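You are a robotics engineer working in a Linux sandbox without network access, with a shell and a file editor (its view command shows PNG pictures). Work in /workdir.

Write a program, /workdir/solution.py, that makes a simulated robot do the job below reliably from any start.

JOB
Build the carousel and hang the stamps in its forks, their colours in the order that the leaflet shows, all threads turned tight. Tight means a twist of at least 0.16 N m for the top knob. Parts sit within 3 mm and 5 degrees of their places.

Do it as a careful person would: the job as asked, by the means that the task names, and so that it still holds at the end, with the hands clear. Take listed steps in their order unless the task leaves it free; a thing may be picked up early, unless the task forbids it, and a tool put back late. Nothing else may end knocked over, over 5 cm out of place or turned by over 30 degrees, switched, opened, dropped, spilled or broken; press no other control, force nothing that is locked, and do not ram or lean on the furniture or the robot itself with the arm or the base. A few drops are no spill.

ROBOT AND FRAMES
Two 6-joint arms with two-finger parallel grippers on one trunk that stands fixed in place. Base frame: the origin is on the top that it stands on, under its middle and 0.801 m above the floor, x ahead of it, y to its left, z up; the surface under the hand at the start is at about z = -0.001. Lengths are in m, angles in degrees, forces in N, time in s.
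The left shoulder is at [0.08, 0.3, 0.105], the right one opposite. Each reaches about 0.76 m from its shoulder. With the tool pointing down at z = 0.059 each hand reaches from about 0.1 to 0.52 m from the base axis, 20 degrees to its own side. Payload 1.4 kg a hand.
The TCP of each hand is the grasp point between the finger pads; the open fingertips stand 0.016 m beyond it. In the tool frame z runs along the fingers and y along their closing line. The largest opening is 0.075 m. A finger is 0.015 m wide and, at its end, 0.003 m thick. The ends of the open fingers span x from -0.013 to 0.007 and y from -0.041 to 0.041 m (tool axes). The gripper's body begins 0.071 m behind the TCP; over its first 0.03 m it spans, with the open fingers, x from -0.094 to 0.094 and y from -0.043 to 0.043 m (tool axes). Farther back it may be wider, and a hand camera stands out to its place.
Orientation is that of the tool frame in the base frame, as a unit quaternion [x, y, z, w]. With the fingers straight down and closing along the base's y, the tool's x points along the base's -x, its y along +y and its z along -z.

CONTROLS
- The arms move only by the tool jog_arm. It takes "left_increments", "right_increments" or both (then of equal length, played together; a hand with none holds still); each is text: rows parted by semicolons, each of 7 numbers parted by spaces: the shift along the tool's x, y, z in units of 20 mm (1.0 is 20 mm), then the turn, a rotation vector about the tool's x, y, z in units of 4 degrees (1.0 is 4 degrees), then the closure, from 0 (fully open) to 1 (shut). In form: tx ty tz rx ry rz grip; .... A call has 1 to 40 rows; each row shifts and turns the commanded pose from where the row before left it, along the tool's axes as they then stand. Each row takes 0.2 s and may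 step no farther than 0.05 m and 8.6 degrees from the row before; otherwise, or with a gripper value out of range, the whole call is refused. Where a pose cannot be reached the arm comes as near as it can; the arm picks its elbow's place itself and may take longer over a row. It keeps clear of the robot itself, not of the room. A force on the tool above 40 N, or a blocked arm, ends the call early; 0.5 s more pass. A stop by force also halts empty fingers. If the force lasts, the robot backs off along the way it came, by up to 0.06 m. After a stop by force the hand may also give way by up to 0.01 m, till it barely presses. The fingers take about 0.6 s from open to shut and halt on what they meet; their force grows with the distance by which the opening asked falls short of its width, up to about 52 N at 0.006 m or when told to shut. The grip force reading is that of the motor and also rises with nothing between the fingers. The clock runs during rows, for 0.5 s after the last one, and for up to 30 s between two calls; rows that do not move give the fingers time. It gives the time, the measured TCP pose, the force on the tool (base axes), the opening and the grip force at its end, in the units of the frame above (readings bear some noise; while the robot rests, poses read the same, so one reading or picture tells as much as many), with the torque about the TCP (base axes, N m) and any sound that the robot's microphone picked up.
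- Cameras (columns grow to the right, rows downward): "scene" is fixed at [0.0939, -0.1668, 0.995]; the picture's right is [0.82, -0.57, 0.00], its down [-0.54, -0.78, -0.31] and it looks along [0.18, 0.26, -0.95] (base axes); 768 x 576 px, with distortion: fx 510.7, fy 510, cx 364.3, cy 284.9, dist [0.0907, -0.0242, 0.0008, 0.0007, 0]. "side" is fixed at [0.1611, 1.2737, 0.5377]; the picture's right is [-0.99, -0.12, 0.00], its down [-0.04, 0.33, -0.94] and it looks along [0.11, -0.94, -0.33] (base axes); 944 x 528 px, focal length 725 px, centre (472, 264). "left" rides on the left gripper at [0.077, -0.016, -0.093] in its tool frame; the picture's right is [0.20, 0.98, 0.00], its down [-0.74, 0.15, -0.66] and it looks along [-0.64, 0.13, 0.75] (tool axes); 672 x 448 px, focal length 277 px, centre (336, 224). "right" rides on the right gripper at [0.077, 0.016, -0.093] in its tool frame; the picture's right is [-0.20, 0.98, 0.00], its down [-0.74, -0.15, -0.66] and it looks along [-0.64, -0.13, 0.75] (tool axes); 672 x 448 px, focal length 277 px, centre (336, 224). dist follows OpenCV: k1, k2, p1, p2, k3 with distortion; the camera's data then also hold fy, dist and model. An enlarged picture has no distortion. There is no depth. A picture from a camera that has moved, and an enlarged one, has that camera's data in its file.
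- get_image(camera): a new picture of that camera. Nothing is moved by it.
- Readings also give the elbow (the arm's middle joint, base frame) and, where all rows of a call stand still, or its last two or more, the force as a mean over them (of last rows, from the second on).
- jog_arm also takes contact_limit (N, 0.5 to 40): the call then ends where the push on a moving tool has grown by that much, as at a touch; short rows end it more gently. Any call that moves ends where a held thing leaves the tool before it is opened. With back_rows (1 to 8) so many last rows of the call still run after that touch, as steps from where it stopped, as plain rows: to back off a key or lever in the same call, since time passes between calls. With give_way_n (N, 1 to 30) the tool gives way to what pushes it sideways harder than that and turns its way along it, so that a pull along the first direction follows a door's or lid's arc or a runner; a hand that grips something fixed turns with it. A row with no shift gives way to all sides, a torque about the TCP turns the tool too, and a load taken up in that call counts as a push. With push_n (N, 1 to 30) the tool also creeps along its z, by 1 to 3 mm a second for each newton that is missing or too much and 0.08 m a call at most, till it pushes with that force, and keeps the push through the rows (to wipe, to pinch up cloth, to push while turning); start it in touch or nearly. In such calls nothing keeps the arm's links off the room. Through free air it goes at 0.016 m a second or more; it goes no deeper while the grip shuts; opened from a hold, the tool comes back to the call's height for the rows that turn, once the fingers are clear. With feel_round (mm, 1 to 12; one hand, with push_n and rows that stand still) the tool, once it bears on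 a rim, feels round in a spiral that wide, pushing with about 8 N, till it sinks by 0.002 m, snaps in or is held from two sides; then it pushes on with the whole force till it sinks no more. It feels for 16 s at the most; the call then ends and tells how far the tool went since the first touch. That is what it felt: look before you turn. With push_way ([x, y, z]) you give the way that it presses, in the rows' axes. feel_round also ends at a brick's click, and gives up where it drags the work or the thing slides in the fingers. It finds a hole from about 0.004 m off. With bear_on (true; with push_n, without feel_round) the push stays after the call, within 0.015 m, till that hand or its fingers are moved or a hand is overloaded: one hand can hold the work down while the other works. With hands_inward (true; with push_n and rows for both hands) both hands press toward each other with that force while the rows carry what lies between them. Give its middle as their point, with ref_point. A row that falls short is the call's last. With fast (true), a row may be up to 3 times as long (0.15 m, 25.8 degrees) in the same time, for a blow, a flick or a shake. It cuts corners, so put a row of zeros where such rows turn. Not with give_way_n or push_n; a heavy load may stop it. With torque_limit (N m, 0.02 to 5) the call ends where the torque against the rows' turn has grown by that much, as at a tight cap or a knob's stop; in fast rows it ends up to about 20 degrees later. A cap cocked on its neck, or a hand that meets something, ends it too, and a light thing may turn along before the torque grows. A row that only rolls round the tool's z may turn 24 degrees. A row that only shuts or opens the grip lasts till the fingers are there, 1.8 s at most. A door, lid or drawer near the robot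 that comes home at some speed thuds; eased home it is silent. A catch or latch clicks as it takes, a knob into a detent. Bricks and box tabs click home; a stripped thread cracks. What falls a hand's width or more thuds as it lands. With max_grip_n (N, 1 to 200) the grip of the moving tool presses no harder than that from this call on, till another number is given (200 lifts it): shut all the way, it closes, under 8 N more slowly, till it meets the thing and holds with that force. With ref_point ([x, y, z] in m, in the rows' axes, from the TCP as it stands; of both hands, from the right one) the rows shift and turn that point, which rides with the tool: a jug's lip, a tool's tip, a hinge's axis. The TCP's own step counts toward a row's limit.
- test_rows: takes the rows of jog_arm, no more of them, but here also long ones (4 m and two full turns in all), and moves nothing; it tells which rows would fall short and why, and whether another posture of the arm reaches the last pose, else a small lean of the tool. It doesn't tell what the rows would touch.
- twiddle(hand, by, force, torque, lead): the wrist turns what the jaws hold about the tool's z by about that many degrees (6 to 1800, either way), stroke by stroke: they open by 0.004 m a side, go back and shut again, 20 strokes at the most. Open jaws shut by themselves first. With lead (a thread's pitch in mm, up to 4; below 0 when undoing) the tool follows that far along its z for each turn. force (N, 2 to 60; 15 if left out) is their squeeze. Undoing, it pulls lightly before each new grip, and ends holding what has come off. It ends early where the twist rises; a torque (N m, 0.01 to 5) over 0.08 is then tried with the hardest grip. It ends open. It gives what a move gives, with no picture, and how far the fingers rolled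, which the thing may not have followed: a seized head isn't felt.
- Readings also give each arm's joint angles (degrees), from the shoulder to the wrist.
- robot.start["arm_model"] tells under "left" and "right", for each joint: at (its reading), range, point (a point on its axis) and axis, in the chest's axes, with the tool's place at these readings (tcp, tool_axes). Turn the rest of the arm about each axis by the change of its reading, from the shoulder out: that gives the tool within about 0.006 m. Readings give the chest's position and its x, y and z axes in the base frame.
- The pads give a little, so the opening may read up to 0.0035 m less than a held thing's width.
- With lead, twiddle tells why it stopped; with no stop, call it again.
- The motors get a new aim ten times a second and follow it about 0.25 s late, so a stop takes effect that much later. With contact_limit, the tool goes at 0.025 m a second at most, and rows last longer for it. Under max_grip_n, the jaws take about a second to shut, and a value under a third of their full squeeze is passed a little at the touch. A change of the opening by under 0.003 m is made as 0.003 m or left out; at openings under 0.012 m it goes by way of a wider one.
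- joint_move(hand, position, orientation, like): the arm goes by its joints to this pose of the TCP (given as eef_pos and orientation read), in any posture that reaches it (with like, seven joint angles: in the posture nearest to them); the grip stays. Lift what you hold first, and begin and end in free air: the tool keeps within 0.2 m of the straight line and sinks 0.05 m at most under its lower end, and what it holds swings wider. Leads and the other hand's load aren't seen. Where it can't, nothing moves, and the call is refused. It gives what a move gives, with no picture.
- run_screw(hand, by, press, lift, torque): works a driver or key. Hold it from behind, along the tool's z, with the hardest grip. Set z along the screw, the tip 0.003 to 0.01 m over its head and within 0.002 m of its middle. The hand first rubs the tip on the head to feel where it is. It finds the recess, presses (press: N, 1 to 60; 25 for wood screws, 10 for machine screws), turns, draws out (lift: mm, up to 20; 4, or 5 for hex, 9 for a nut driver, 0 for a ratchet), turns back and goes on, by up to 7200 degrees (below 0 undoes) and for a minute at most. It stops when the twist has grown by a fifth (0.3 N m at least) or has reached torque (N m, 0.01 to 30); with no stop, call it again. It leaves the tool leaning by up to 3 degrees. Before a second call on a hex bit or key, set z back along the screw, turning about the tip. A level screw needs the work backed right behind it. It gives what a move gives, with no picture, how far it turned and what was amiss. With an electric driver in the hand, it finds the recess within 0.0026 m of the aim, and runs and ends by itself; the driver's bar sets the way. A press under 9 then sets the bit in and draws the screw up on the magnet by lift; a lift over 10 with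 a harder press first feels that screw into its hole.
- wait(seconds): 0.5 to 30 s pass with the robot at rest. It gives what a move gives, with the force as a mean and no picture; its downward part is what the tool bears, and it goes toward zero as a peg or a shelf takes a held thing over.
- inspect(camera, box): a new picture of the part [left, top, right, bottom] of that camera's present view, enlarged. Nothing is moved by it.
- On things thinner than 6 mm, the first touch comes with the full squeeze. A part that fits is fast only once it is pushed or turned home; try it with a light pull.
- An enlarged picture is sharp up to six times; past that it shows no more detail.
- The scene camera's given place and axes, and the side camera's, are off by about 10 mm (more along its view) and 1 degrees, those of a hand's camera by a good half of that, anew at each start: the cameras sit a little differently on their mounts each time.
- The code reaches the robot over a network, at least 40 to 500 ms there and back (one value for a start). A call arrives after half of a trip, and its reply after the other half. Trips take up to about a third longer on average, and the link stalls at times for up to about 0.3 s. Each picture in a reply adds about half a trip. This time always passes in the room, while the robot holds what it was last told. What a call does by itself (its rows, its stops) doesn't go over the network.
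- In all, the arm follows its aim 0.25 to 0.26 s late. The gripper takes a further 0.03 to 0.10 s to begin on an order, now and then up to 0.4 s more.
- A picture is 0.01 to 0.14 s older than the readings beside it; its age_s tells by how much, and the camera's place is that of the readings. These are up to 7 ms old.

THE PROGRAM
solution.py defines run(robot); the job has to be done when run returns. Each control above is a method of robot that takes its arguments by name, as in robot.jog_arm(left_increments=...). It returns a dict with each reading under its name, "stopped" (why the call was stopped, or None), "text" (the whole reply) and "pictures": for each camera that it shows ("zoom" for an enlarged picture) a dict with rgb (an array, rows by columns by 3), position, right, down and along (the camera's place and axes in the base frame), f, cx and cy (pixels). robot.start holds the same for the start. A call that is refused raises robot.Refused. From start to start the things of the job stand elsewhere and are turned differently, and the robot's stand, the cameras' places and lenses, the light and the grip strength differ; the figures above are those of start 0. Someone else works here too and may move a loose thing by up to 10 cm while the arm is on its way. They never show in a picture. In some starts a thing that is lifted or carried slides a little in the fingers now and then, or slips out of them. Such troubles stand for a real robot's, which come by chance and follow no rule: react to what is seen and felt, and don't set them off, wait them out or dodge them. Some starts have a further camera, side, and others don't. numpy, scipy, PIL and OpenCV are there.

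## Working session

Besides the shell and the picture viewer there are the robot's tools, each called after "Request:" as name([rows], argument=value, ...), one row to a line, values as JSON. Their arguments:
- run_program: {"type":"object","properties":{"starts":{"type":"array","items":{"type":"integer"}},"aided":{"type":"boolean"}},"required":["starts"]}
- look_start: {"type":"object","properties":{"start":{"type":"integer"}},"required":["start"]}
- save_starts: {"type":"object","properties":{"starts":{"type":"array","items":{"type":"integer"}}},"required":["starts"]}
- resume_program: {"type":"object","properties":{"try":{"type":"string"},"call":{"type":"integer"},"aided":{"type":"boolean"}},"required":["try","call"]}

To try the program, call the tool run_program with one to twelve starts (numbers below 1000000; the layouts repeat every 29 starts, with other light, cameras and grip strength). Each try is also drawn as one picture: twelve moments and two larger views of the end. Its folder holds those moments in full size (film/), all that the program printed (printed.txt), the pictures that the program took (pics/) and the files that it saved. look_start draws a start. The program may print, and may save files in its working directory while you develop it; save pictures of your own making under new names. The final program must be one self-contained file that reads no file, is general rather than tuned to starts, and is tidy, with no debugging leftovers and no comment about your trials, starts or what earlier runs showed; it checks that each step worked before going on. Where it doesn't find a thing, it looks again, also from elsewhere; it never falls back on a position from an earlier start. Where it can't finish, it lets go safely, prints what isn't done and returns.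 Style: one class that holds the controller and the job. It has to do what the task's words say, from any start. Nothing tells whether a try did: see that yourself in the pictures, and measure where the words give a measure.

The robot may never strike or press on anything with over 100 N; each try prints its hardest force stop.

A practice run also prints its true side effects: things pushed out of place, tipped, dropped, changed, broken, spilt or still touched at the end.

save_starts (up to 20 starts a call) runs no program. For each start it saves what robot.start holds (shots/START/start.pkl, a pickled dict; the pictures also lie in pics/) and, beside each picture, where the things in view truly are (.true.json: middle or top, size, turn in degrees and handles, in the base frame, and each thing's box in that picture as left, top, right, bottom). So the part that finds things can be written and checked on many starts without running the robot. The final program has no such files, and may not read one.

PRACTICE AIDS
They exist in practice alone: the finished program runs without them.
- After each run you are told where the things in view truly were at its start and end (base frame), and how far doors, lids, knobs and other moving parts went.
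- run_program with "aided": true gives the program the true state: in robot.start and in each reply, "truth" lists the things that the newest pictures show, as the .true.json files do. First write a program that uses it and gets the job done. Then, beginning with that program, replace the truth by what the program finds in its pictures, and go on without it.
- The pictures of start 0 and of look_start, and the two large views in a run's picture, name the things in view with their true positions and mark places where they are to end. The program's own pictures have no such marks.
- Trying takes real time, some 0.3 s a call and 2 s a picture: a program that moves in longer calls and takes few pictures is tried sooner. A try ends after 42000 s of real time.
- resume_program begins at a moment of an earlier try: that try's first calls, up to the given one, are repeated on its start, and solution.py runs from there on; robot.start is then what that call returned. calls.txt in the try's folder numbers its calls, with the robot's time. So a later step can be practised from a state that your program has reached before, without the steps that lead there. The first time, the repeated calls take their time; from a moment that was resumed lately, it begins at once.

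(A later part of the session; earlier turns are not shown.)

```bash
cd /workdir && grep -v -E "find .* True|shows|  see |  fork" runs/052_start28/log.txt | cut -c1-170 | sed -n 20,140p
```

```text
[315 t309 c48] PICK blue stamp left cost 2.1 grip 60/16 pick 10/28 place -69/28 [285. 273.  68.] [248. 125.  44.] 0
[372 t358 c52] PICK black stamp left cost 3.1 grip 60/16 pick -80/28 place -16/28 [307. 217.  68.] [201.  70.  43.] 0
[426 t398 c57] PICK black stamp left cost 8.6 grip 60/16 pick -10/28 place -100/25 [197.  71. 107.] [286. 126.  43.] -90
[462 t422 c60] PICK orange stamp left cost 3.7 grip 60/16 pick 0/28 place 9/28 [302. 359.  67.] [203.  34.  43.] 0
[497 t464 c63] FORCED SHIFT
[501 t477 c64] PICK foot left cost 3.9 grip 170/16 pick -50/42 place -50/42 [269.  58. 167.] [310.  46.  -1.] 0
[524 t512 c65]  turn large wheel 0
[547 t515 c70] SHIFTED [307.  46.  -1.] [[0.309, 0.054, 0.095], [0.309, 0.055, 0.091], [0.227, -0.135, 0.017]]
[584 t523 c71] PICK red stamp left cost 4.4 grip 60/16 pick 30/28 place -11/28 [216. 294.  67.] [253.  94.  43.] 0
[628 t569 c74] PICK orange stamp left cost 9.1 grip 60/16 pick 10/28 place -80/28 [238.  23. 110.] [287. 114.  43.] -90
[661 t597 c76] PICK yellow stamp left cost 3.4 grip 60/16 pick 0/28 place -24/28 [224. 420.  72.] [239.  64.  44.] 0
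[675 t617 c77] SOUND inject yellow stamp [207.  73.  54.]
Looking again: the yellow stamp slipped out of the fingers.
[681 t629 c78]  turn large wheel 0
[749 t639 c83] PICK yellow stamp left cost 5.5 grip 60/16 pick -20/48 place -22/48 [198.  76.  66.] [237.  64.  43.] 0
[790 t687 c88] PICK blue stamp right cost 7.8 grip 60/16 pick 100/28 place 69/27 [327. -27. 110.] [289. -24.  43.] -30
[820 t726 c91] PICK green stamp left cost 4.4 grip 60/16 pick 0/28 place 10/28 [156. 409.  67.] [241.  22.  44.] 0
[842 t761 c92] SOUND inject green stamp [210.  11.  55.]
Looking again: the green stamp slipped out of the fingers.
[849 t776 c94]  turn large wheel 0
[981 t787 c118] PICK green stamp right cost 21.7 grip 60/16 pick 110/14 place 90/14 [171. 109.  20.] [ 160. -133.   31.] 0
[993 t834 c119] PUT DOWN green stamp [ 160. -133.   31.] 100
[1066 t863 c120] PICK green stamp left cost 17.3 grip 60/16 pick -90/40 place 160/60 [162. -71.  17.] [160.  80.   8.] 0
[1082 t889 c121] PUT DOWN green stamp [160.  80.   8.] 0
[1126 t909 c123] PICK green stamp right cost 1.6 grip 60/16 pick 80/28 place 26/28 [161.  76.  63.] [239.  21.  44.] 0
[1163 t971 c128]  turn large wheel 0
[1171 t990 c131]  INSP red [ 0.5 -0.8  0.2] [-0.8 -0.1  0.3] [0.77, 0.67, 0.65, 0.71, 0.79, 0.7] true r0.1 yaw 0.0
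[1174 t990 c133]  INSP orange [-1.2 -1.1  0.3] [ 0.4  0.3 -0.2] [0.76, 0.68, 0.65, 0.72, 0.63, 0.65] true r-0.8 yaw 0.0
[1177 t990 c136]  INSP yellow [-1.  -1.3  0.2] [-0.1  0.2  0.6] [0.8, 0.68, 0.71, 0.65, 0.69, 0.68] true r-0.4 yaw 0.0
[1180 t990 c138]  INSP green [-1.  -1.   0.6] [ 0.5 -0.2  0.4] [0.76, 0.65, 0.67, 0.67, 0.72, 0.64] true r-1.2 yaw 0.0
[1183 t990 c140]  INSP blue [-1.1 -0.6  0.3] [ 0.2 -0.1  0.1] [0.74, 0.69, 0.73, 0.69, 0.75, 0.64] true r-1.8 yaw 0.0
[1186 t990 c142]  INSP black [-1.2 -0.7  0.7] [-0.3 -0.4 -0.4] [0.72, 0.67, 0.62, 0.7, 0.77, 0.67] true r-1.8 yaw -1.0
[1187 t1006 c142] PICK tube right cost 0.9 grip 57/16 pick -10/57 place 57/57 [ 298. -295.   63.] [306.  46. 108.] 0
[1212 t1044 c143]  rod [ -3.2  -1.7 227.3] lean 0.5 [0.83, 0.76, 0.78, 0.67]
[1218 t1048 c144]  rod [ -0.9   1.6 213.8] lean 0.9 [0.84, 0.74, 0.81, 0.68]
[1223 t1052 c144]  rod [  0.8   0.5 211.5] lean 0.1 [0.86, 0.74, 0.77, 0.67]
[1226 t1053 c145]  rod [  0.6   0.3 211. ] lean 0.2 [0.85, 0.78, 0.77, 0.66]
[1231 t1058 c145]  down 199 True [-0.3, -0.6, -0.1, -0.2, 0.2]
[1233 t1058 c145]  rod [ -0.2  -0.6 197.8] lean 0.2 [0.82, 0.81, 0.81, 0.73]
[1237 t1063 c145]  down 188 True [-0.0, 0.8, 1.6, 1.7]
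[1244 t1070 c145]  down 109 True [1.2, -0.9, 1.1, 0.7, 1.5, 3.2, 3.6]
[1247 t1074 c145]  onrod [0.87]
[1248 t1075 c145] PICK small wheel right cost 0.5 grip 14/16 pick -20/35 place 60/35 [ 393. -264.   25.] [307.  45. 178.] 0
[1270 t1110 c148]  rod [ -2.1  -2.7 224.3] lean 0.2 [0.75, 0.71, 0.63, 0.67]
[1275 t1115 c149]  rod [  0.    0.4 210.2] lean 0.2 [0.76, 0.7, 0.69, 0.65]
[1280 t1121 c149]  down 199 True [-1.3, 0.4, 0.4, 0.3, 0.9]
[1282 t1121 c150]  rod [ -0.6  -0.1 200.1] lean 0.2 [0.74, 0.7, 0.7, 0.7]
[1287 t1127 c150]  down 188 True [1.4, 0.5, -0.0, 0.3, 0.3]
[1289 t1129 c150]  down 177 True [0.0, -0.4]
[1292 t1133 c150]  onrod [0.72]
[1323 t1134 c151] PICK knob right cost 1.4 grip 23/16 pick 10/40 place 49/40 [ 217. -144.   25.] [309.  46. 202.] 0
[1346 t1173 c153]  rod [ -1.6   0.6 224.8] lean 0.8 [0.86, 0.76, 0.8, 0.83, 0.81, 0.74]
[1352 t1179 c155]  rod [  0.2  -0.2 211.3] lean 0.4 [0.88, 0.63, 0.78, 0.85, 0.78, 0.73]
[1356 t1184 c155]  down 203 True [-0.0, 0.3, 1.0, 2.7]
[1358 t1184 c156]  rod [  0.6  -0.6 205.5] lean 0.6 [0.87, 0.57, 0.78, 0.83, 0.83, 0.73]
[1361 t1189 c156]  onrod [0.77]
[1374 t1213 c157]  stroke left 40 105 [0.07] left 7.4 [0.79, 0.75] [-1.5 -0.4 -0. ]
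[1384 t1228 c158]  stroke left 40 105 [0.08] left 7.5 [0.79, 0.74] [-0.1  0.2 -0.2]
[1392 t1241 c158]  stroke left 40 105 [0.11] left 7.1 [0.76, 0.73] [0.  0.1 0.1]
[1400 t1255 c159]  stroke left 40 105 [0.11] left 6.6 [0.8, 0.73] [ 0.  -0.3  0.1]
[1408 t1268 c160]  stroke left 40 105 [0.08] left 6.4 [0.82, 0.73] [ 0.   0.1 -0.2]
[1416 t1281 c161]  stroke left 40 105 [0.1] left 5.9 [0.78, 0.73] [-0.1 -0.1  0.2]
[1425 t1295 c161]  stroke left 40 105 [0.09] left 5.8 [0.79, 0.7] [ 0.5 -0.   0. ]
[1433 t1308 c162]  stroke left 40 105 [0.07] left 5.3 [0.8, 0.72] [ 0.  -0.1 -0.1]
[1441 t1322 c163]  stroke left 40 105 [0.07] left 5.0 [0.8, 0.72] [-0.1  0.1  0.2]
[1449 t1335 c164]  stroke left 40 105 [0.09] left 4.5 [0.81, 0.71] [-0.2 -0.1 -0.2]
[1458 t1349 c164]  stroke left 40 105 [0.06] left 4.3 [0.82, 0.71] [ 0.2 -0.2  0. ]
[1466 t1362 c165]  stroke left 40 105 [0.1] left 3.9 [0.78, 0.73] [ 0.1 -0.1 -0.1]
[1474 t1376 c166]  stroke left 40 105 [-0.04] left 3.5 [0.78, 0.73] [-0.3  0.2  0.2]
[1484 t1390 c166]  stroke left 40 105 [0.05] left 3.0 [0.78, 0.73] [0.4 0.3 0. ]
[1492 t1403 c167]  stroke left 40 105 [0.08] left 2.7 [0.77, 0.73] [-0.4 -0.5 -0.1]
[1500 t1416 c168]  stroke left 40 105 [0.07] left 2.4 [0.77, 0.72] [0.4 0.4 0.2]
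[1508 t1430 c168]  stroke left 40 105 [0.07] left 2.1 [0.8, 0.74] [ 0.  -0.3 -0.2]
[1516 t1442 c169]  stroke left 40 105 [0.11] left 1.6 [0.81, 0.74] [-0.1 -0.1  0. ]
[1527 t1457 c170]  stroke left 40 105 [0.08, 0.06, 0.1, 0.07] left 1.3 [0.78, 0.74] [ 0.1  0.  -0. ]
[1538 t1472 c170]  stroke left 40 105 [0.12, 0.13, 0.12, 0.06] left 0.9 [0.77, 0.72] [-0.2  0.   0.2]
[1549 t1487 c171]  stroke left 40 105 [0.11, 0.37, 0.44, 0.49] left 0.6 [0.88, 0.74] [ 0.2 -0.1 -0.1]
[1562 t1502 c172]  stroke left 40 18 [0.42, 0.71, 0.69, 0.46, 0.7, 0.57] left 0.1 [0.83, 0.71] [ 1.7 -3.7  0.4]
[1572 t1507 c173] PICK purple stamp left cost 1.8 grip 60/16 pick 40/38 place -62/38 [280. 437.  70.] [288.  77. 129.] 0
[1616 t1545 c176] PICK teal stamp right cost 3.7 grip 60/16 pick 30/38 place 56/38 [190. 193.  66.] [279.  20. 129.] 0
[1652 t1600 c182] FORCED SHIFT
[1655 t1608 c182] PICK foot left cost 6.9 grip 217/16 pick -50/40 place -50/40 [310.  46. 219.] [302. -46.  -1.] 0
[1674 t1636 c183] SOUND heard thud
[1678 t1647 c184]  turn large wheel 108
[1678 t1647 c185]  turn small wheel -57
[1689 t1647 c188] find foot False False
[1704 t1656 c191] find red stamp False False
[1705 t1656 c192] find orange stamp False False
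[1705 t1656 c192] find yellow stamp False False
[1713 t1656 c206] find purple stamp False False
[1714 t1656 c208] SHIFTED [310. -53.   0.] [[0.286, 0.02, 0.095], [0.286, 0.02, 0.091], [0.286, 0.02, 0.203]]
[1758 t1682 c209] PICK blue stamp right cost 11.0 grip 60/16 pick 34/40 place -80/49 [157. -20.  18.] [ 340. -260.    8.] 0
[1771 t1707 c209] PUT DOWN blue stamp [ 340. -260.    8.] 0
[1773 t1709 c210] STOPPED stopped in row 5 (right hand): the held thing left the tool; the commanded pose is now the measured one
Looking again: the blue stamp slipped out of the fingers.
[1778 t1720 c211]  turn large wheel 0
[1778 t1720 c211]  turn small wheel 0
[1789 t1720 c214] find foot False False
[1807 t1720 c221] find red stamp False False
[1807 t1720 c221] find orange stamp False False
[1808 t1720 c222] find yellow stamp False False
[1808 t1720 c222] find purple stamp False False
[1858 t1738 c223] PICK blue stamp right cost 12.5 grip 60/16 pick 25/32 place -120/56 [114. -43.  19.] [ 340. -260.    8.] 0
[1874 t1766 c223] PUT DOWN blue stamp [ 340. -260.    8.] 0
[1913 t1792 c225] PICK teal stamp left cost 28.5 grip 60/16 pick -110/32 place 72/67 [349. 117.  19.] [160.  60.   8.] 0
[1928 t1818 c226] PUT DOWN teal stamp [160.  60.   8.] 0
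Looking again: the teal stamp did not stay where it was put.
[1941 t1842 c228]  turn large wheel 132
[1941 t1842 c228]  turn small wheel 81
[1953 t1842 c230] find foot False False
[1971 t1842 c238] find red stamp False False
[1971 t1842 c239] find orange stamp False False
[1971 t1842 c239] find yellow stamp False False
[1972 t1842 c239] find green stamp False False
[1972 t1842 c239] find purple stamp False False
[2014 t1860 c240] PICK teal stamp left cost 19.3 grip 60/16 pick -59/40 place 29/56 [51. 71. 19.] [160.  60.   8.] 0
[2029 t1886 c241] PUT DOWN teal stamp [160.  60.   8.] 0
[2050 t1904 c243] PICK green stamp left cost 12.0 grip 60/16 pick -90/48 place -0/48 [325.  22. 110.] [239. -39.  44.] 90
Looking again: the green stamp is not where it was.
[2057 t1920 c244]  turn large wheel 72
[2057 t1920 c244]  turn small wheel 0
```

```bash
cd /workdir && sed -n 280,300p runs/052_start28/log.txt | cut -c1-200; awk '$1>=1655 && $1<=1678' runs/052_start28/replies.txt | cut -c1-330 | head -40; cat dev/FT
```

```text
[1644 t1591 c181]  fork [ 4.2  0.7 10.3] [-0.4  0.2 -0.5] [0.73, 0.66] true r4.0 yaw 0.0
[1652 t1600 c182]  fork [-1.1 -0.4  0.4] [-0.2  0.6 -0.2] [0.77, 0.66] true r-1.0 yaw 0.0
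[1652 t1600 c182] FORCED SHIFT
[1655 t1608 c182] PICK foot left cost 6.9 grip 217/16 pick -50/40 place -50/40 [310.  46. 219.] [302. -46.  -1.] 0
[1661 t1618 c182]  see foot [0.87] [-0.9 -0.8  0.  -0.4  0.4 -0. ]
[1663 t1619 c182]  see foot [0.74] [-0.8 -0.8  0.  -0.6  0.6 -0. ]
[1668 t1624 c183]  see foot [0.7] [ 0.7  0.7 -0.   0.9 -0.9 -0.1]
[1674 t1636 c183] SOUND heard thud
[1678 t1647 c184]  turn large wheel 108
[1678 t1647 c185]  turn small wheel -57
[1689 t1647 c188] find foot False False
[1689 t1647 c188]  shows red stamp False [0.17]
[1689 t1647 c188]  shows orange stamp False [0.28]
[1689 t1647 c188]  shows yellow stamp False [0.01]
[1689 t1647 c188]  shows green stamp None [0.06]
[1689 t1647 c188]  shows blue stamp False [0.21]
[1689 t1647 c188]  shows black stamp False [0.15]
[1689 t1647 c188]  shows purple stamp False [0.37]
[1689 t1647 c189]  shows teal stamp False [0.14]
[1702 t1656 c190] find white stamp True (array([220.45, 366.91,  42.06]), 0)
[1703 t1656 c190] find pink stamp True (array([271.21, 326.49,  40.85]), 0)
1656 test_rows every row is in reach
1657 jog_arm {'right_increments': 1} time_s: 1609.3 | left_eef_pos: [-0.2453, 0.6325, 0.2175] | left_orientation: [0.881, -0.394, -0.238, -0.106] | left_contact_force: [4.4, -5.0, -4.5] | left_torque: [0.05, 0.07, -0.05] | left_width: 0.0463 | left_grasp_force: 0.0 | left_joint angles: [-132.6, 27.1, 0.0, 51.4, 71.3, 89.6, -0.7]
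1658 jog_arm {'left_increments': 1} time_s: 1610.2 | left_eef_pos: [-0.2453, 0.6325, 0.2175] | left_orientation: [0.881, -0.394, -0.238, -0.106] | left_contact_force: [4.0, -4.9, -3.8] | left_mean force: [4.1, -4.89, -4.26] | left_torque: [0.02, 0.01, -0.02] | left_width: 0.0463 | left_grasp_force: 0.1 | left_joint angles: [-132
1659 test_rows every row is in reach
1660 jog_arm {'left_increments': 36} time_s: 1618.2 | left_eef_pos: [0.3158, 0.0761, 0.24] | left_orientation: [0.394, 0.859, -0.128, 0.302] | left_contact_force: [-2.1, 3.1, -2.6] | left_torque: [0.0, -0.06, 0.02] | left_width: 0.0463 | left_grasp_force: 0.2 | left_joint angles: [39.9, -6.5, 0.0, 89.6, 58.9, 85.2, -7.7] | left_
1662 jog_arm {'left_increments': 2} time_s: 1619.4 | left_eef_pos: [0.3079, 0.0728, 0.227] | left_orientation: [0.404, 0.858, -0.126, 0.293] | left_contact_force: [2.5, -1.9, 2.9] | left_torque: [0.07, 0.04, -0.03] | left_width: 0.0463 | left_grasp_force: 0.0 | left_joint angles: [41.4, -7.2, 0.0, 92.8, 57.4, 85.8, -7.6] | left_
1664 jog_arm {'left_increments': 3} time_s: 1620.9 | left_eef_pos: [0.317, 0.0612, 0.2106] | left_orientation: [0.403, 0.857, -0.125, 0.294] | left_contact_force: [0.7, 0.1, 1.9] | left_torque: [0.1, 0.05, -0.09] | left_width: 0.0463 | left_grasp_force: 0.1 | left_joint angles: [42.0, -5.3, 0.0, 95.2, 53.0, 86.1, -7.1] | left_el
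1665 jog_arm {'left_increments': 1} time_s: 1621.7 | left_eef_pos: [0.3177, 0.0602, 0.2084] | left_orientation: [0.401, 0.857, -0.127, 0.296] | left_contact_force: [2.3, -1.8, 2.8] | left_torque: [0.05, 0.01, -0.04] | left_width: 0.0463 | left_grasp_force: 0.0 | left_joint angles: [42.0, -5.4, 0.0, 95.8, 52.1, 86.1, -6.9] | left
1666 jog_arm {'left_increments': 1} time_s: 1622.7 | left_eef_pos: [0.3172, 0.0598, 0.208] | left_orientation: [0.402, 0.856, -0.129, 0.297] | left_contact_force: [1.6, -0.5, 1.2] | left_mean force: [2.17, -1.86, 2.17] | left_torque: [0.07, -0.01, 0.0] | left_width: 0.029 | left_grasp_force: 53.7 | left_joint angles: [42.0, -5.5
1667 jog_arm {'left_increments': 3} time_s: 1623.9 | left_eef_pos: [0.3117, 0.0665, 0.2105] | left_orientation: [0.404, 0.865, -0.119, 0.272] | left_contact_force: [-5.0, 4.4, -19.8] | left_torque: [-0.37, -0.36, -0.02] | left_width: 0.029 | left_grasp_force: 54.3 | left_joint angles: [41.9, -4.4, 0.0, 93.1, 56.9, 86.2, -7.0] | 
1669 jog_arm {'left_increments': 23} time_s: 1629.5 | left_eef_pos: [0.323, -0.0049, 0.2158] | left_orientation: [0.417, 0.851, -0.061, 0.314] | left_contact_force: [0.2, 8.9, 7.9] | left_torque: [0.84, -0.19, -0.08] | left_width: 0.029 | left_grasp_force: 53.7 | left_joint angles: [53.5, 7.3, 0.0, 81.2, 55.3, 100.0, -2.0] | lef
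1670 jog_arm {'left_increments': 3} time_s: 1630.7 | left_eef_pos: [0.3246, -0.0097, 0.2154] | left_orientation: [0.416, 0.849, -0.064, 0.319] | left_contact_force: [0.9, 9.4, 6.4] | left_torque: [1.04, -0.53, -0.06] | left_width: 0.0292 | left_grasp_force: 54.2 | left_joint angles: [53.7, 7.7, 0.0, 81.0, 54.4, 99.8, -1.8] | lef
1671 jog_arm {'left_increments': 3} time_s: 1631.9 | left_eef_pos: [0.3252, -0.0125, 0.2152] | left_orientation: [0.414, 0.848, -0.069, 0.323] | left_contact_force: [4.9, 9.6, 5.2] | left_torque: [1.13, -0.9, -0.24] | left_width: 0.0292 | left_grasp_force: 53.7 | left_joint angles: [53.8, 7.6, 0.0, 81.5, 53.4, 99.8, -1.5] | left
1672 jog_arm {'left_increments': 3} time_s: 1633.1 | left_eef_pos: [0.3258, -0.015, 0.2143] | left_orientation: [0.413, 0.848, -0.072, 0.323] | left_contact_force: [0.5, 10.1, 7.6] | left_torque: [1.57, -1.11, -0.02] | left_width: 0.0292 | left_grasp_force: 53.9 | left_joint angles: [53.8, 8.0, 0.0, 81.3, 53.1, 99.4, -1.4] | lef
1673 jog_arm {'left_increments': 6} time_s: 1634.9 | left_eef_pos: [0.3186, -0.0353, 0.2143] | left_orientation: [0.398, 0.848, -0.129, 0.325] | left_contact_force: [3.0, 6.3, 12.7] | left_torque: [1.35, -0.99, 0.03] | left_width: 0.0293 | left_grasp_force: 54.1 | left_joint angles: [54.0, 7.6, 0.0, 82.8, 48.9, 94.7, 2.0] | left
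1674 jog_arm {'left_increments': 1} time_s: 1635.7 | left_eef_pos: [0.2872, -0.0582, 0.2108] | left_orientation: [0.375, 0.861, -0.219, 0.265] | left_contact_force: [1.5, 0.8, 2.3] | left_mean force: [1.42, 1.06, 4.86] | left_torque: [0.05, -0.06, -0.04] | left_width: 0.0392 | left_grasp_force: 0.0 | left_joint angles: [54.5, 8.
1675 jog_arm {'left_increments': 12} time_s: 1638.7 | left_eef_pos: [0.246, -0.0517, 0.2587] | left_orientation: [0.345, 0.855, -0.315, 0.227] | left_contact_force: [1.0, -2.7, -0.8] | left_torque: [0.04, -0.07, 0.03] | left_width: 0.0392 | left_grasp_force: 0.0 | left_joint angles: [53.9, 1.9, 0.0, 81.8, 52.9, 74.3, 16.3] | lef
1676 test_rows every row is in reach
1677 jog_arm {'left_increments': 39} time_s: 1647.4 | left_eef_pos: [-0.2563, 0.6157, 0.2022] | left_orientation: [0.862, -0.426, -0.274, -0.011] | left_contact_force: [5.1, -5.7, -5.3] | left_torque: [0.05, 0.06, -0.03] | left_width: 0.0463 | left_grasp_force: 0.1 | left_joint angles: [-130.4, 23.7, 0.0, 61.1, 65.1, 101.0, -5.9
#!/bin/bash
# FT run hand from to
awk -v a=$3 -v b=$4 '$1>=a && $1<=b && $2!="test_rows"' /workdir/runs/$1/replies.txt | sed -E "s/^([0-9]+) .*time_s: ([0-9.]+).*$2_eef_pos: (\[[^]]*\]).*$2_contact_force: (\[[^]]*\]).*$2_torque: (\[[^]]*\]) \| $2_width: ([0-9.]+).*$2_joint angles: (\[[^]]*\]).*/\1 t\2 \3 F\4 T\5 w\6 \7/"
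```

View /workdir/runs/052_start28/film.png

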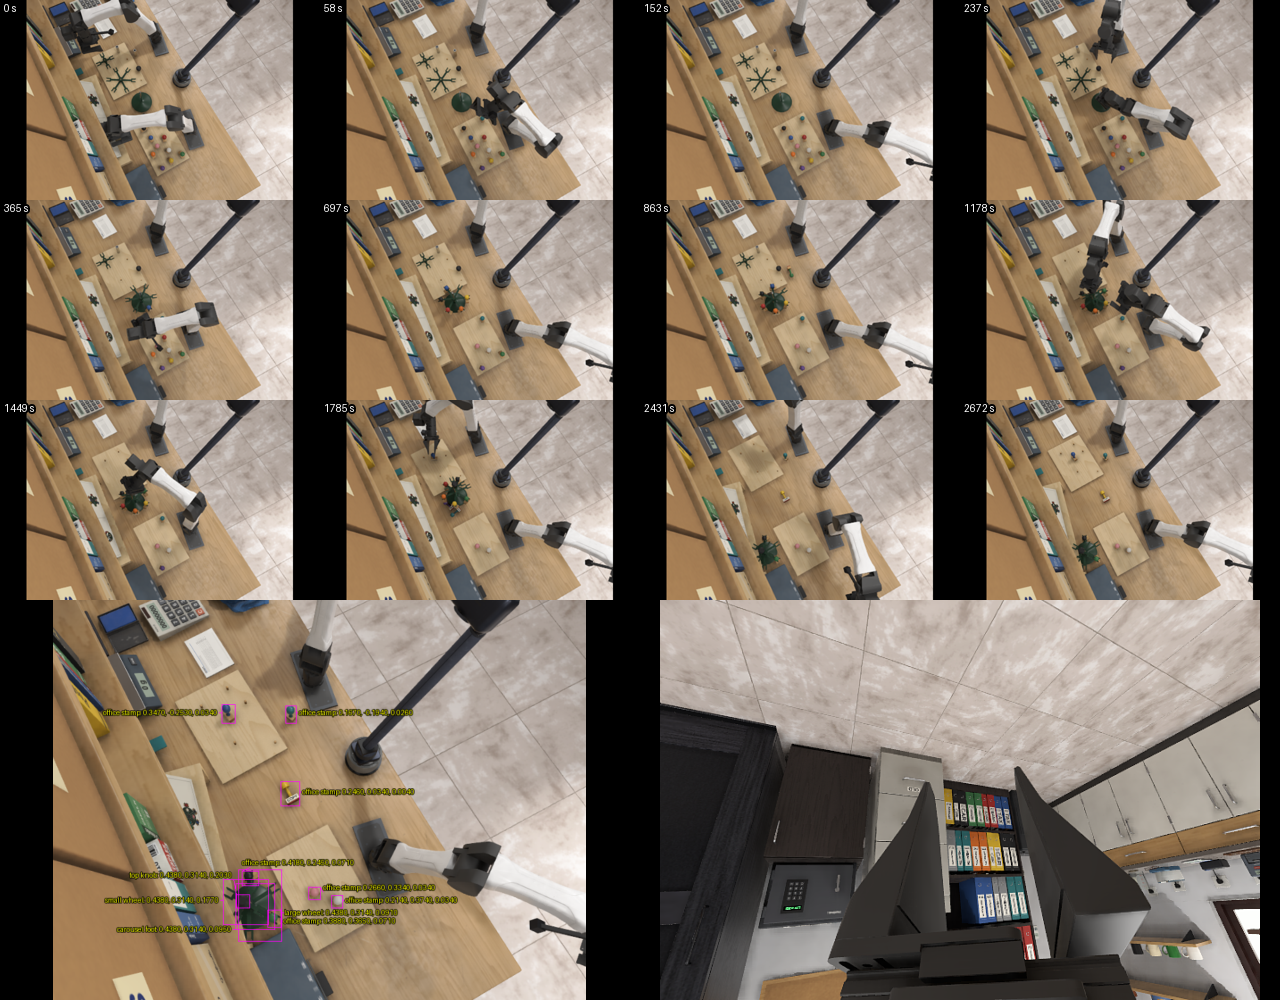

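```bash
cd /workdir && for s in 47 51 55; do echo == $s; grep -v -E "find .* True|shows|  see |  fork|stroke|  rod|  down|INSP|turn " runs/052_start$s/log.txt | cut -c1-150 | sed -n 8,60p; done
```

```text
== 47
[522 t600 c62]  onrod [0.85]
[535 t602 c63] PICK blue stamp left cost 2.2 grip 60/16 pick 0/28 place -21/28 [352. 349.  69.] [211. 104.  44.] 0
[581 t664 c67] PICK green stamp left cost 2.4 grip 60/16 pick -10/28 place -70/28 [329. 437.  70.] [261. 155.  43.] 0
[628 t719 c72] PICK blue stamp left cost 7.3 grip 60/16 pick -10/28 place -70/26 [209. 104. 108.] [261. 155.  44.] -60
[662 t758 c74] PICK black stamp left cost 2.1 grip 60/16 pick 80/28 place -15/28 [159. 475.  64.] [211. 103.  43.] 0
[692 t811 c78] FORCED SHIFT
[695 t822 c78] PICK foot left cost 2.5 grip 170/16 pick -40/42 place -40/42 [278.  86. 167.] [330.  85.  -1.] 0
[740 t869 c85] SHIFTED [332.  81.  -1.] [[0.336, 0.081, 0.097], [0.336, 0.081, 0.093], [0.157, -0.222, 0.018]]
[751 t887 c86] PICK blue stamp left cost 9.1 grip 60/16 pick -70/28 place 21/25 [302. 150. 108.] [267.  51.  43.] 90
[771 t930 c89] PICK yellow stamp left cost 4.0 grip 60/16 pick 80/28 place -89/28 [388. 433.  67.] [339. 152.  44.] 0
[798 t976 c94] PICK yellow stamp left cost 8.7 grip 60/16 pick -90/28 place 0/27 [339. 155. 111.] [262.  86.  44.] 90
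[821 t1011 c97] PICK orange stamp left cost 3.0 grip 60/16 pick -40/28 place -57/28 [452. 347.  69.] [304. 145.  43.] 0
[837 t1037 c98] SOUND inject orange stamp [290. 176.  53.]
Looking again: the orange stamp slipped out of the fingers.
[912 t1070 c105] PICK orange stamp right cost 12.0 grip 60/16 pick 69/40 place 140/49 [193. 110.  18.] [ 220. -100.    8.] 0
[928 t1115 c106] PUT DOWN orange stamp [ 220. -100.    8.] 0
[1062 t1138 c109] PICK red stamp left cost 5.5 grip 60/16 pick -60/28 place -97/28 [401. 283.  68.] [375. 138.  44.] 0
[1101 t1248 c113] PICK orange stamp left cost 4.6 grip 60/16 pick -20/28 place -81/28 [ 209. -111.   76.] [305. 147.  44.] 0
[1116 t1278 c115] SOUND inject orange stamp [292. 179.  55.]
Looking again: the orange stamp slipped out of the fingers.
[1156 t1311 c128] PICK foot right cost 10.6 grip 170/16 pick 50/42 place 50/42 [331.  79. 167.] [372.  31.  -1.] 0
[1201 t1374 c136] SHIFTED [367.  27.  -1.] [[0.371, 0.028, 0.097], [0.371, 0.028, 0.093], [0.157, -0.222, 0.018]]
[1583 t1391 c152] PICK orange stamp left cost 18.5 grip 60/16 pick -64/40 place -64/40 [295. 105.  18.] [159.  94.  18.] 0
[1599 t1593 c153] PUT DOWN orange stamp [159.  94.  18.] 88
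[1657 t1633 c155] PICK orange stamp right cost 8.6 grip 60/16 pick 92/40 place 150/47 [161.  25.  17.] [ 220. -100.    8.] 0
[1670 t1669 c155] PUT DOWN orange stamp [ 220. -100.    8.] 0
[1744 t1692 c158] PICK yellow stamp right cost 8.3 grip 60/16 pick -10/28 place 51/27 [292.  38. 112.] [322. -29.  44.] 60
[1787 t1754 c161] PICK orange stamp right cost 3.3 grip 60/16 pick -20/28 place 6/28 [ 216. -102.   71.] [299.  28.  44.] 0
[1844 t1865 c182] PICK tube left cost 1.0 grip 57/16 pick -70/57 place -37/57 [ 237. -243.   64.] [371.  22. 107.] 0
[1900 t1949 c185]  onrod [0.76]
[1901 t1951 c185] PICK small wheel right cost 1.0 grip 14/16 pick 20/35 place 38/35 [ 312. -313.   26.] [371.  22. 177.] 0
[1951 t2030 c191]  onrod [0.72]
[1996 t2033 c192] PICK knob left cost 4.8 grip 23/10 pick -90/47 place -37/47 [ 153. -215.   30.] [371.  22. 203.] 0
[2034 t2119 c200]  onrod [0.79]
[2233 t2502 c215] PICK purple stamp left cost 1.7 grip 60/16 pick 20/38 place -27/38 [296. 331.  68.] [340.  44. 130.] 0
[2261 t2547 c220] PICK white stamp left cost 5.9 grip 60/16 pick 20/38 place -86/38 [459. 400.  70.] [398.  59. 130.] 0
[2295 t2596 c224] FORCED SHIFT
[2298 t2605 c224] PICK foot left cost 10.6 grip 217/16 pick -40/40 place -40/40 [375.  28. 220.] [337.  76.   0.] 0
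[2303 t2618 c225] SHIFTED [377.  26.   0.] [[0.381, 0.026, 0.097], [0.381, 0.025, 0.093], [0.381, 0.026, 0.205]]
Looking again: the foot is not where it was.
[2320 t2643 c232] PICK purple stamp left cost 8.8 grip 60/16 pick -20/38 place -80/40 [341.  46. 195.] [377.  66. 129.] -60
[2343 t2683 c236] PICK purple stamp left cost 3.6 grip 60/16 pick -80/38 place -85/37 [378.  70. 196.] [379.  66. 130.] 0
[2364 t2709 c239] PICK teal stamp left cost 2.9 grip 60/16 pick -10/38 place -0/38 [275. 229.  66.] [336.  28. 130.] 0
[2376 t2731 c240] SOUND inject teal stamp [301.  31. 139.]
[2377 t2732 c240] SOUND heard thud
Looking again: the teal stamp slipped out of the fingers.
[2425 t2763 c248] PICK teal stamp left cost 6.2 grip 60/16 pick -60/40 place 50/48 [254. 100.  18.] [160.  60.   8.] 0
[2437 t2795 c249] PUT DOWN teal stamp [160.  60.   8.] 0
[2475 t2824 c250] PICK teal stamp right cost 3.9 grip 60/16 pick 60/48 place 6/48 [161.  56.  62.] [336.  28. 130.] 0
[2513 t2899 c255] PICK teal stamp left cost 11.0 grip 60/16 pick 10/38 place -77/37 [332.  26. 196.] [380.  66. 130.] -90
[2538 t2951 c259] PICK pink stamp left cost 4.0 grip 60/16 pick -60/38 place -24/38 [339. 289.  69.] [337.  28. 130.] 0
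[2605 t3086 c308] PICK orange stamp left cost 4.2 grip 60/16 pick -50/48 place -40/48 [317.  73. 108.] [320.  70.  43.] 0
[2633 t3129 c313] PICK pink stamp right cost 8.1 grip 60/16 pick 0/38 place 61/38 [332.  27. 196.] [354. -10. 130.] 60
== 51
[471 t435 c59] FORCED SHIFT
[474 t443 c59] PICK foot left cost 5.5 grip 170/16 pick -40/42 place -40/42 [272. 148. 167.] [314. 126.  -1.] 0
[517 t479 c65] SHIFTED [312. 129.  -1.] [[0.32, 0.128, 0.099], [0.32, 0.128, 0.095], [0.194, -0.037, 0.02]]
[552 t486 c66] PICK green stamp left cost 6.3 grip 60/16 pick -20/28 place 34/28 [206. 510.  69.] [270.  71.  43.] 0
[594 t530 c70] PICK orange stamp left cost 8.9 grip 60/16 pick -70/28 place 20/25 [283. 198. 107.] [247. 100.  43.] 90
[616 t556 c72] PICK black stamp left cost 4.6 grip 60/16 pick -30/38 place -89/38 [378. 248.  66.] [323. 200.  43.] 0
[629 t573 c73] SOUND inject black stamp [328. 236.  51.]
Looking again: the black stamp slipped out of the fingers.
[668 t594 c80] PICK black stamp left cost 7.4 grip 60/16 pick 86/27 place -80/61 [334. 317.  19.] [ 280. -100.    8.] 0
[679 t609 c81] PUT DOWN black stamp [ 280. -100.    8.] 0
[724 t628 c82] PICK black stamp left cost 5.0 grip 60/16 pick -50/28 place -68/27 [279. -97.  74.] [322. 200.  44.] 0
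[759 t667 c87] PICK orange stamp right cost 10.0 grip 60/16 pick 20/28 place 109/27 [244. 101. 110.] [341.  62.  43.] 90
[788 t709 c90] PICK blue stamp left cost 4.8 grip 60/16 pick -20/28 place -86/28 [206. 366.  67.] [285. 195.  45.] 0
[803 t737 c91] SOUND inject blue stamp [271. 228.  52.]
Looking again: the blue stamp slipped out of the fingers.
[858 t758 c99] PICK blue stamp right cost 11.8 grip 60/16 pick 40/40 place -80/48 [166. 194.  18.] [ 280. -100.    8.] 0
[872 t783 c100] PUT DOWN blue stamp [ 280. -100.    8.] 0
[1006 t800 c102] PICK blue stamp left cost 3.1 grip 60/16 pick -30/28 place -56/28 [273. -95.  73.] [284. 195.  44.] 0
[1102 t893 c124] PICK tube right cost 2.3 grip 57/16 pick 70/57 place 61/57 [ 216. -205.   64.] [313. 129. 108.] 0
[1156 t960 c126]  onrod [0.88]
[1157 t961 c126] PICK small wheel right cost 2.7 grip 14/16 pick 50/42 place 56/42 [ 305. -225.   25.] [310. 127. 180.] 0
[1201 t1022 c133]  onrod [0.74]
[1222 t1024 c134] PICK knob left cost 2.3 grip 23/16 pick 10/40 place -29/40 [183. -38.  25.] [312. 130. 204.] 0
[1262 t1081 c142]  onrod [0.83]
[1479 t1396 c159] PICK purple stamp left cost 2.3 grip 60/16 pick 0/38 place -39/38 [204. 437.  68.] [285. 158. 129.] 0
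[1513 t1432 c162] PICK purple stamp left cost 14.9 grip 60/16 pick -80/38 place 10/37 [285. 162. 195.] [294. 101. 129.] 90
[1538 t1457 c166] PICK white stamp left cost 2.7 grip 60/16 pick 100/38 place -45/38 [323. 494.  72.] [285. 157. 129.] 0
[1567 t1493 c169] FORCED SHIFT
[1570 t1501 c169] PICK foot left cost 10.3 grip 217/16 pick -40/40 place -40/40 [315. 135. 218.] [268. 123.  -1.] 0
[1575 t1512 c169] SHIFTED [318. 133.  -0.] [[0.325, 0.132, 0.099], [0.325, 0.131, 0.095], [0.325, 0.132, 0.207]]
Looking again: the foot is not where it was.
[1605 t1527 c175] PICK pink stamp left cost 9.1 grip 60/16 pick -10/38 place -68/38 [247. 384.  71.] [342. 165. 130.] 0
[1620 t1549 c175] SOUND inject pink stamp [365. 194. 139.]
Looking again: the pink stamp slipped out of the fingers.
[1651 t1567 c182] PICK white stamp left cost 16.4 grip 60/16 pick -80/38 place 10/37 [284. 162. 196.] [293.  99. 130.] 90
[1676 t1600 c185] PICK pink stamp left cost 3.1 grip 60/16 pick 114/27 place -38/61 [363. 242.  19.] [286. 157. 129.] 0
[1709 t1642 c190] PICK pink stamp left cost 9.8 grip 60/16 pick -60/38 place -1/37 [282. 162. 195.] [281. 118. 129.] 60
[1733 t1667 c193] PICK teal stamp left cost 5.6 grip 60/16 pick 30/38 place -39/38 [205. 290.  66.] [303. 170. 129.] 0
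The carousel is built and filled.
[1820 t1779 c230] END 392 MB
== 55
[661 t396 c63]  onrod [0.74]
[662 t398 c63] PICK large wheel left cost 3.8 grip 14/16 pick -70/42 place -29/42 [334. -87.  26.] [377.  94. 122.] 0
[711 t462 c69]  onrod [0.77]
[712 t464 c70] PICK orange stamp left cost 2.2 grip 60/16 pick 0/28 place -5/27 [444. 302.  68.] [304.  98.  45.] 0
[750 t511 c74] PICK red stamp left cost 2.8 grip 60/16 pick 70/28 place -66/28 [462. 410.  70.] [346. 159.  44.] 0
[785 t552 c77] PICK yellow stamp left cost 5.2 grip 60/16 pick 70/28 place 33/28 [397. 437.  68.] [337.  35.  44.] 0
[816 t589 c81] FORCED SHIFT
[820 t600 c81] PICK foot left cost 7.9 grip 170/16 pick -30/42 place -30/42 [374.  96. 167.] [396.  95.  -1.] 0
[866 t636 c87] SHIFTED [388.  97.  -2.] [[0.391, 0.093, 0.094], [0.391, 0.093, 0.09], [0.21, 0.088, 0.007]]
[882 t645 c88] PICK red stamp left cost 8.3 grip 60/16 pick -60/28 place 30/26 [353. 164. 108.] [323.  65.  43.] 90
[906 t680 c91] PICK black stamp left cost 2.5 grip 60/16 pick -20/28 place -40/27 [367. 257.  67.] [327. 134.  44.] 0
[939 t717 c95] PICK blue stamp left cost 4.1 grip 60/16 pick 80/28 place -88/27 [385. 370.  67.] [392. 168.  44.] 0
[952 t737 c96] SOUND inject blue stamp [394. 204.  53.]
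Looking again: the blue stamp slipped out of the fingers.
[971 t749 c100] find blue stamp False False
[992 t765 c103] find blue stamp False False
[1000 t773 c104] find blue stamp False False
[1006 t776 c104] find blue stamp False False
[1012 t779 c104] find blue stamp False False
[1018 t782 c105] find blue stamp False False
[1027 t796 c105] find blue stamp False False
[1033 t799 c106] find blue stamp False False
[1039 t802 c106] find blue stamp False False
[1045 t804 c106] find blue stamp False False
[1061 t806 c107] PICK black stamp left cost 12.0 grip 60/16 pick -60/38 place 31/38 [324. 139. 109.] [349.  36.  43.] 90
[1088 t851 c110] PICK green stamp left cost 2.6 grip 60/16 pick 0/28 place -50/28 [345. 481.  68.] [353. 160.  43.] 0
Looking again: a large stamp is nowhere to be seen.
[1137 t900 c117] find blue stamp False False
[1159 t913 c121] find blue stamp False False
[1167 t921 c122] find blue stamp False False
[1173 t924 c122] find blue stamp False False
[1179 t927 c122] find blue stamp False False
[1185 t930 c122] find blue stamp False False
[1194 t944 c123] find blue stamp False False
[1200 t947 c123] find blue stamp False False
[1206 t950 c124] find blue stamp False False
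[1212 t952 c124] find blue stamp False False
Looking again: a large stamp is nowhere to be seen.
[1245 t965 c127] find blue stamp False False
[1267 t981 c131] find blue stamp False False
[1275 t989 c132] find blue stamp False False
[1283 t993 c132] find blue stamp False False
[1289 t996 c132] find blue stamp False False
[1295 t998 c132] find blue stamp False False
[1304 t1012 c133] find blue stamp False False
[1310 t1016 c134] find blue stamp False False
[1316 t1018 c134] find blue stamp False False
[1322 t1021 c134] find blue stamp False False
Looking again: a large stamp is nowhere to be seen.
[1353 t1034 c138] find blue stamp False False
[1375 t1050 c142] find blue stamp False False
[1383 t1058 c142] find blue stamp False False
[1389 t1061 c143] find blue stamp False False
```

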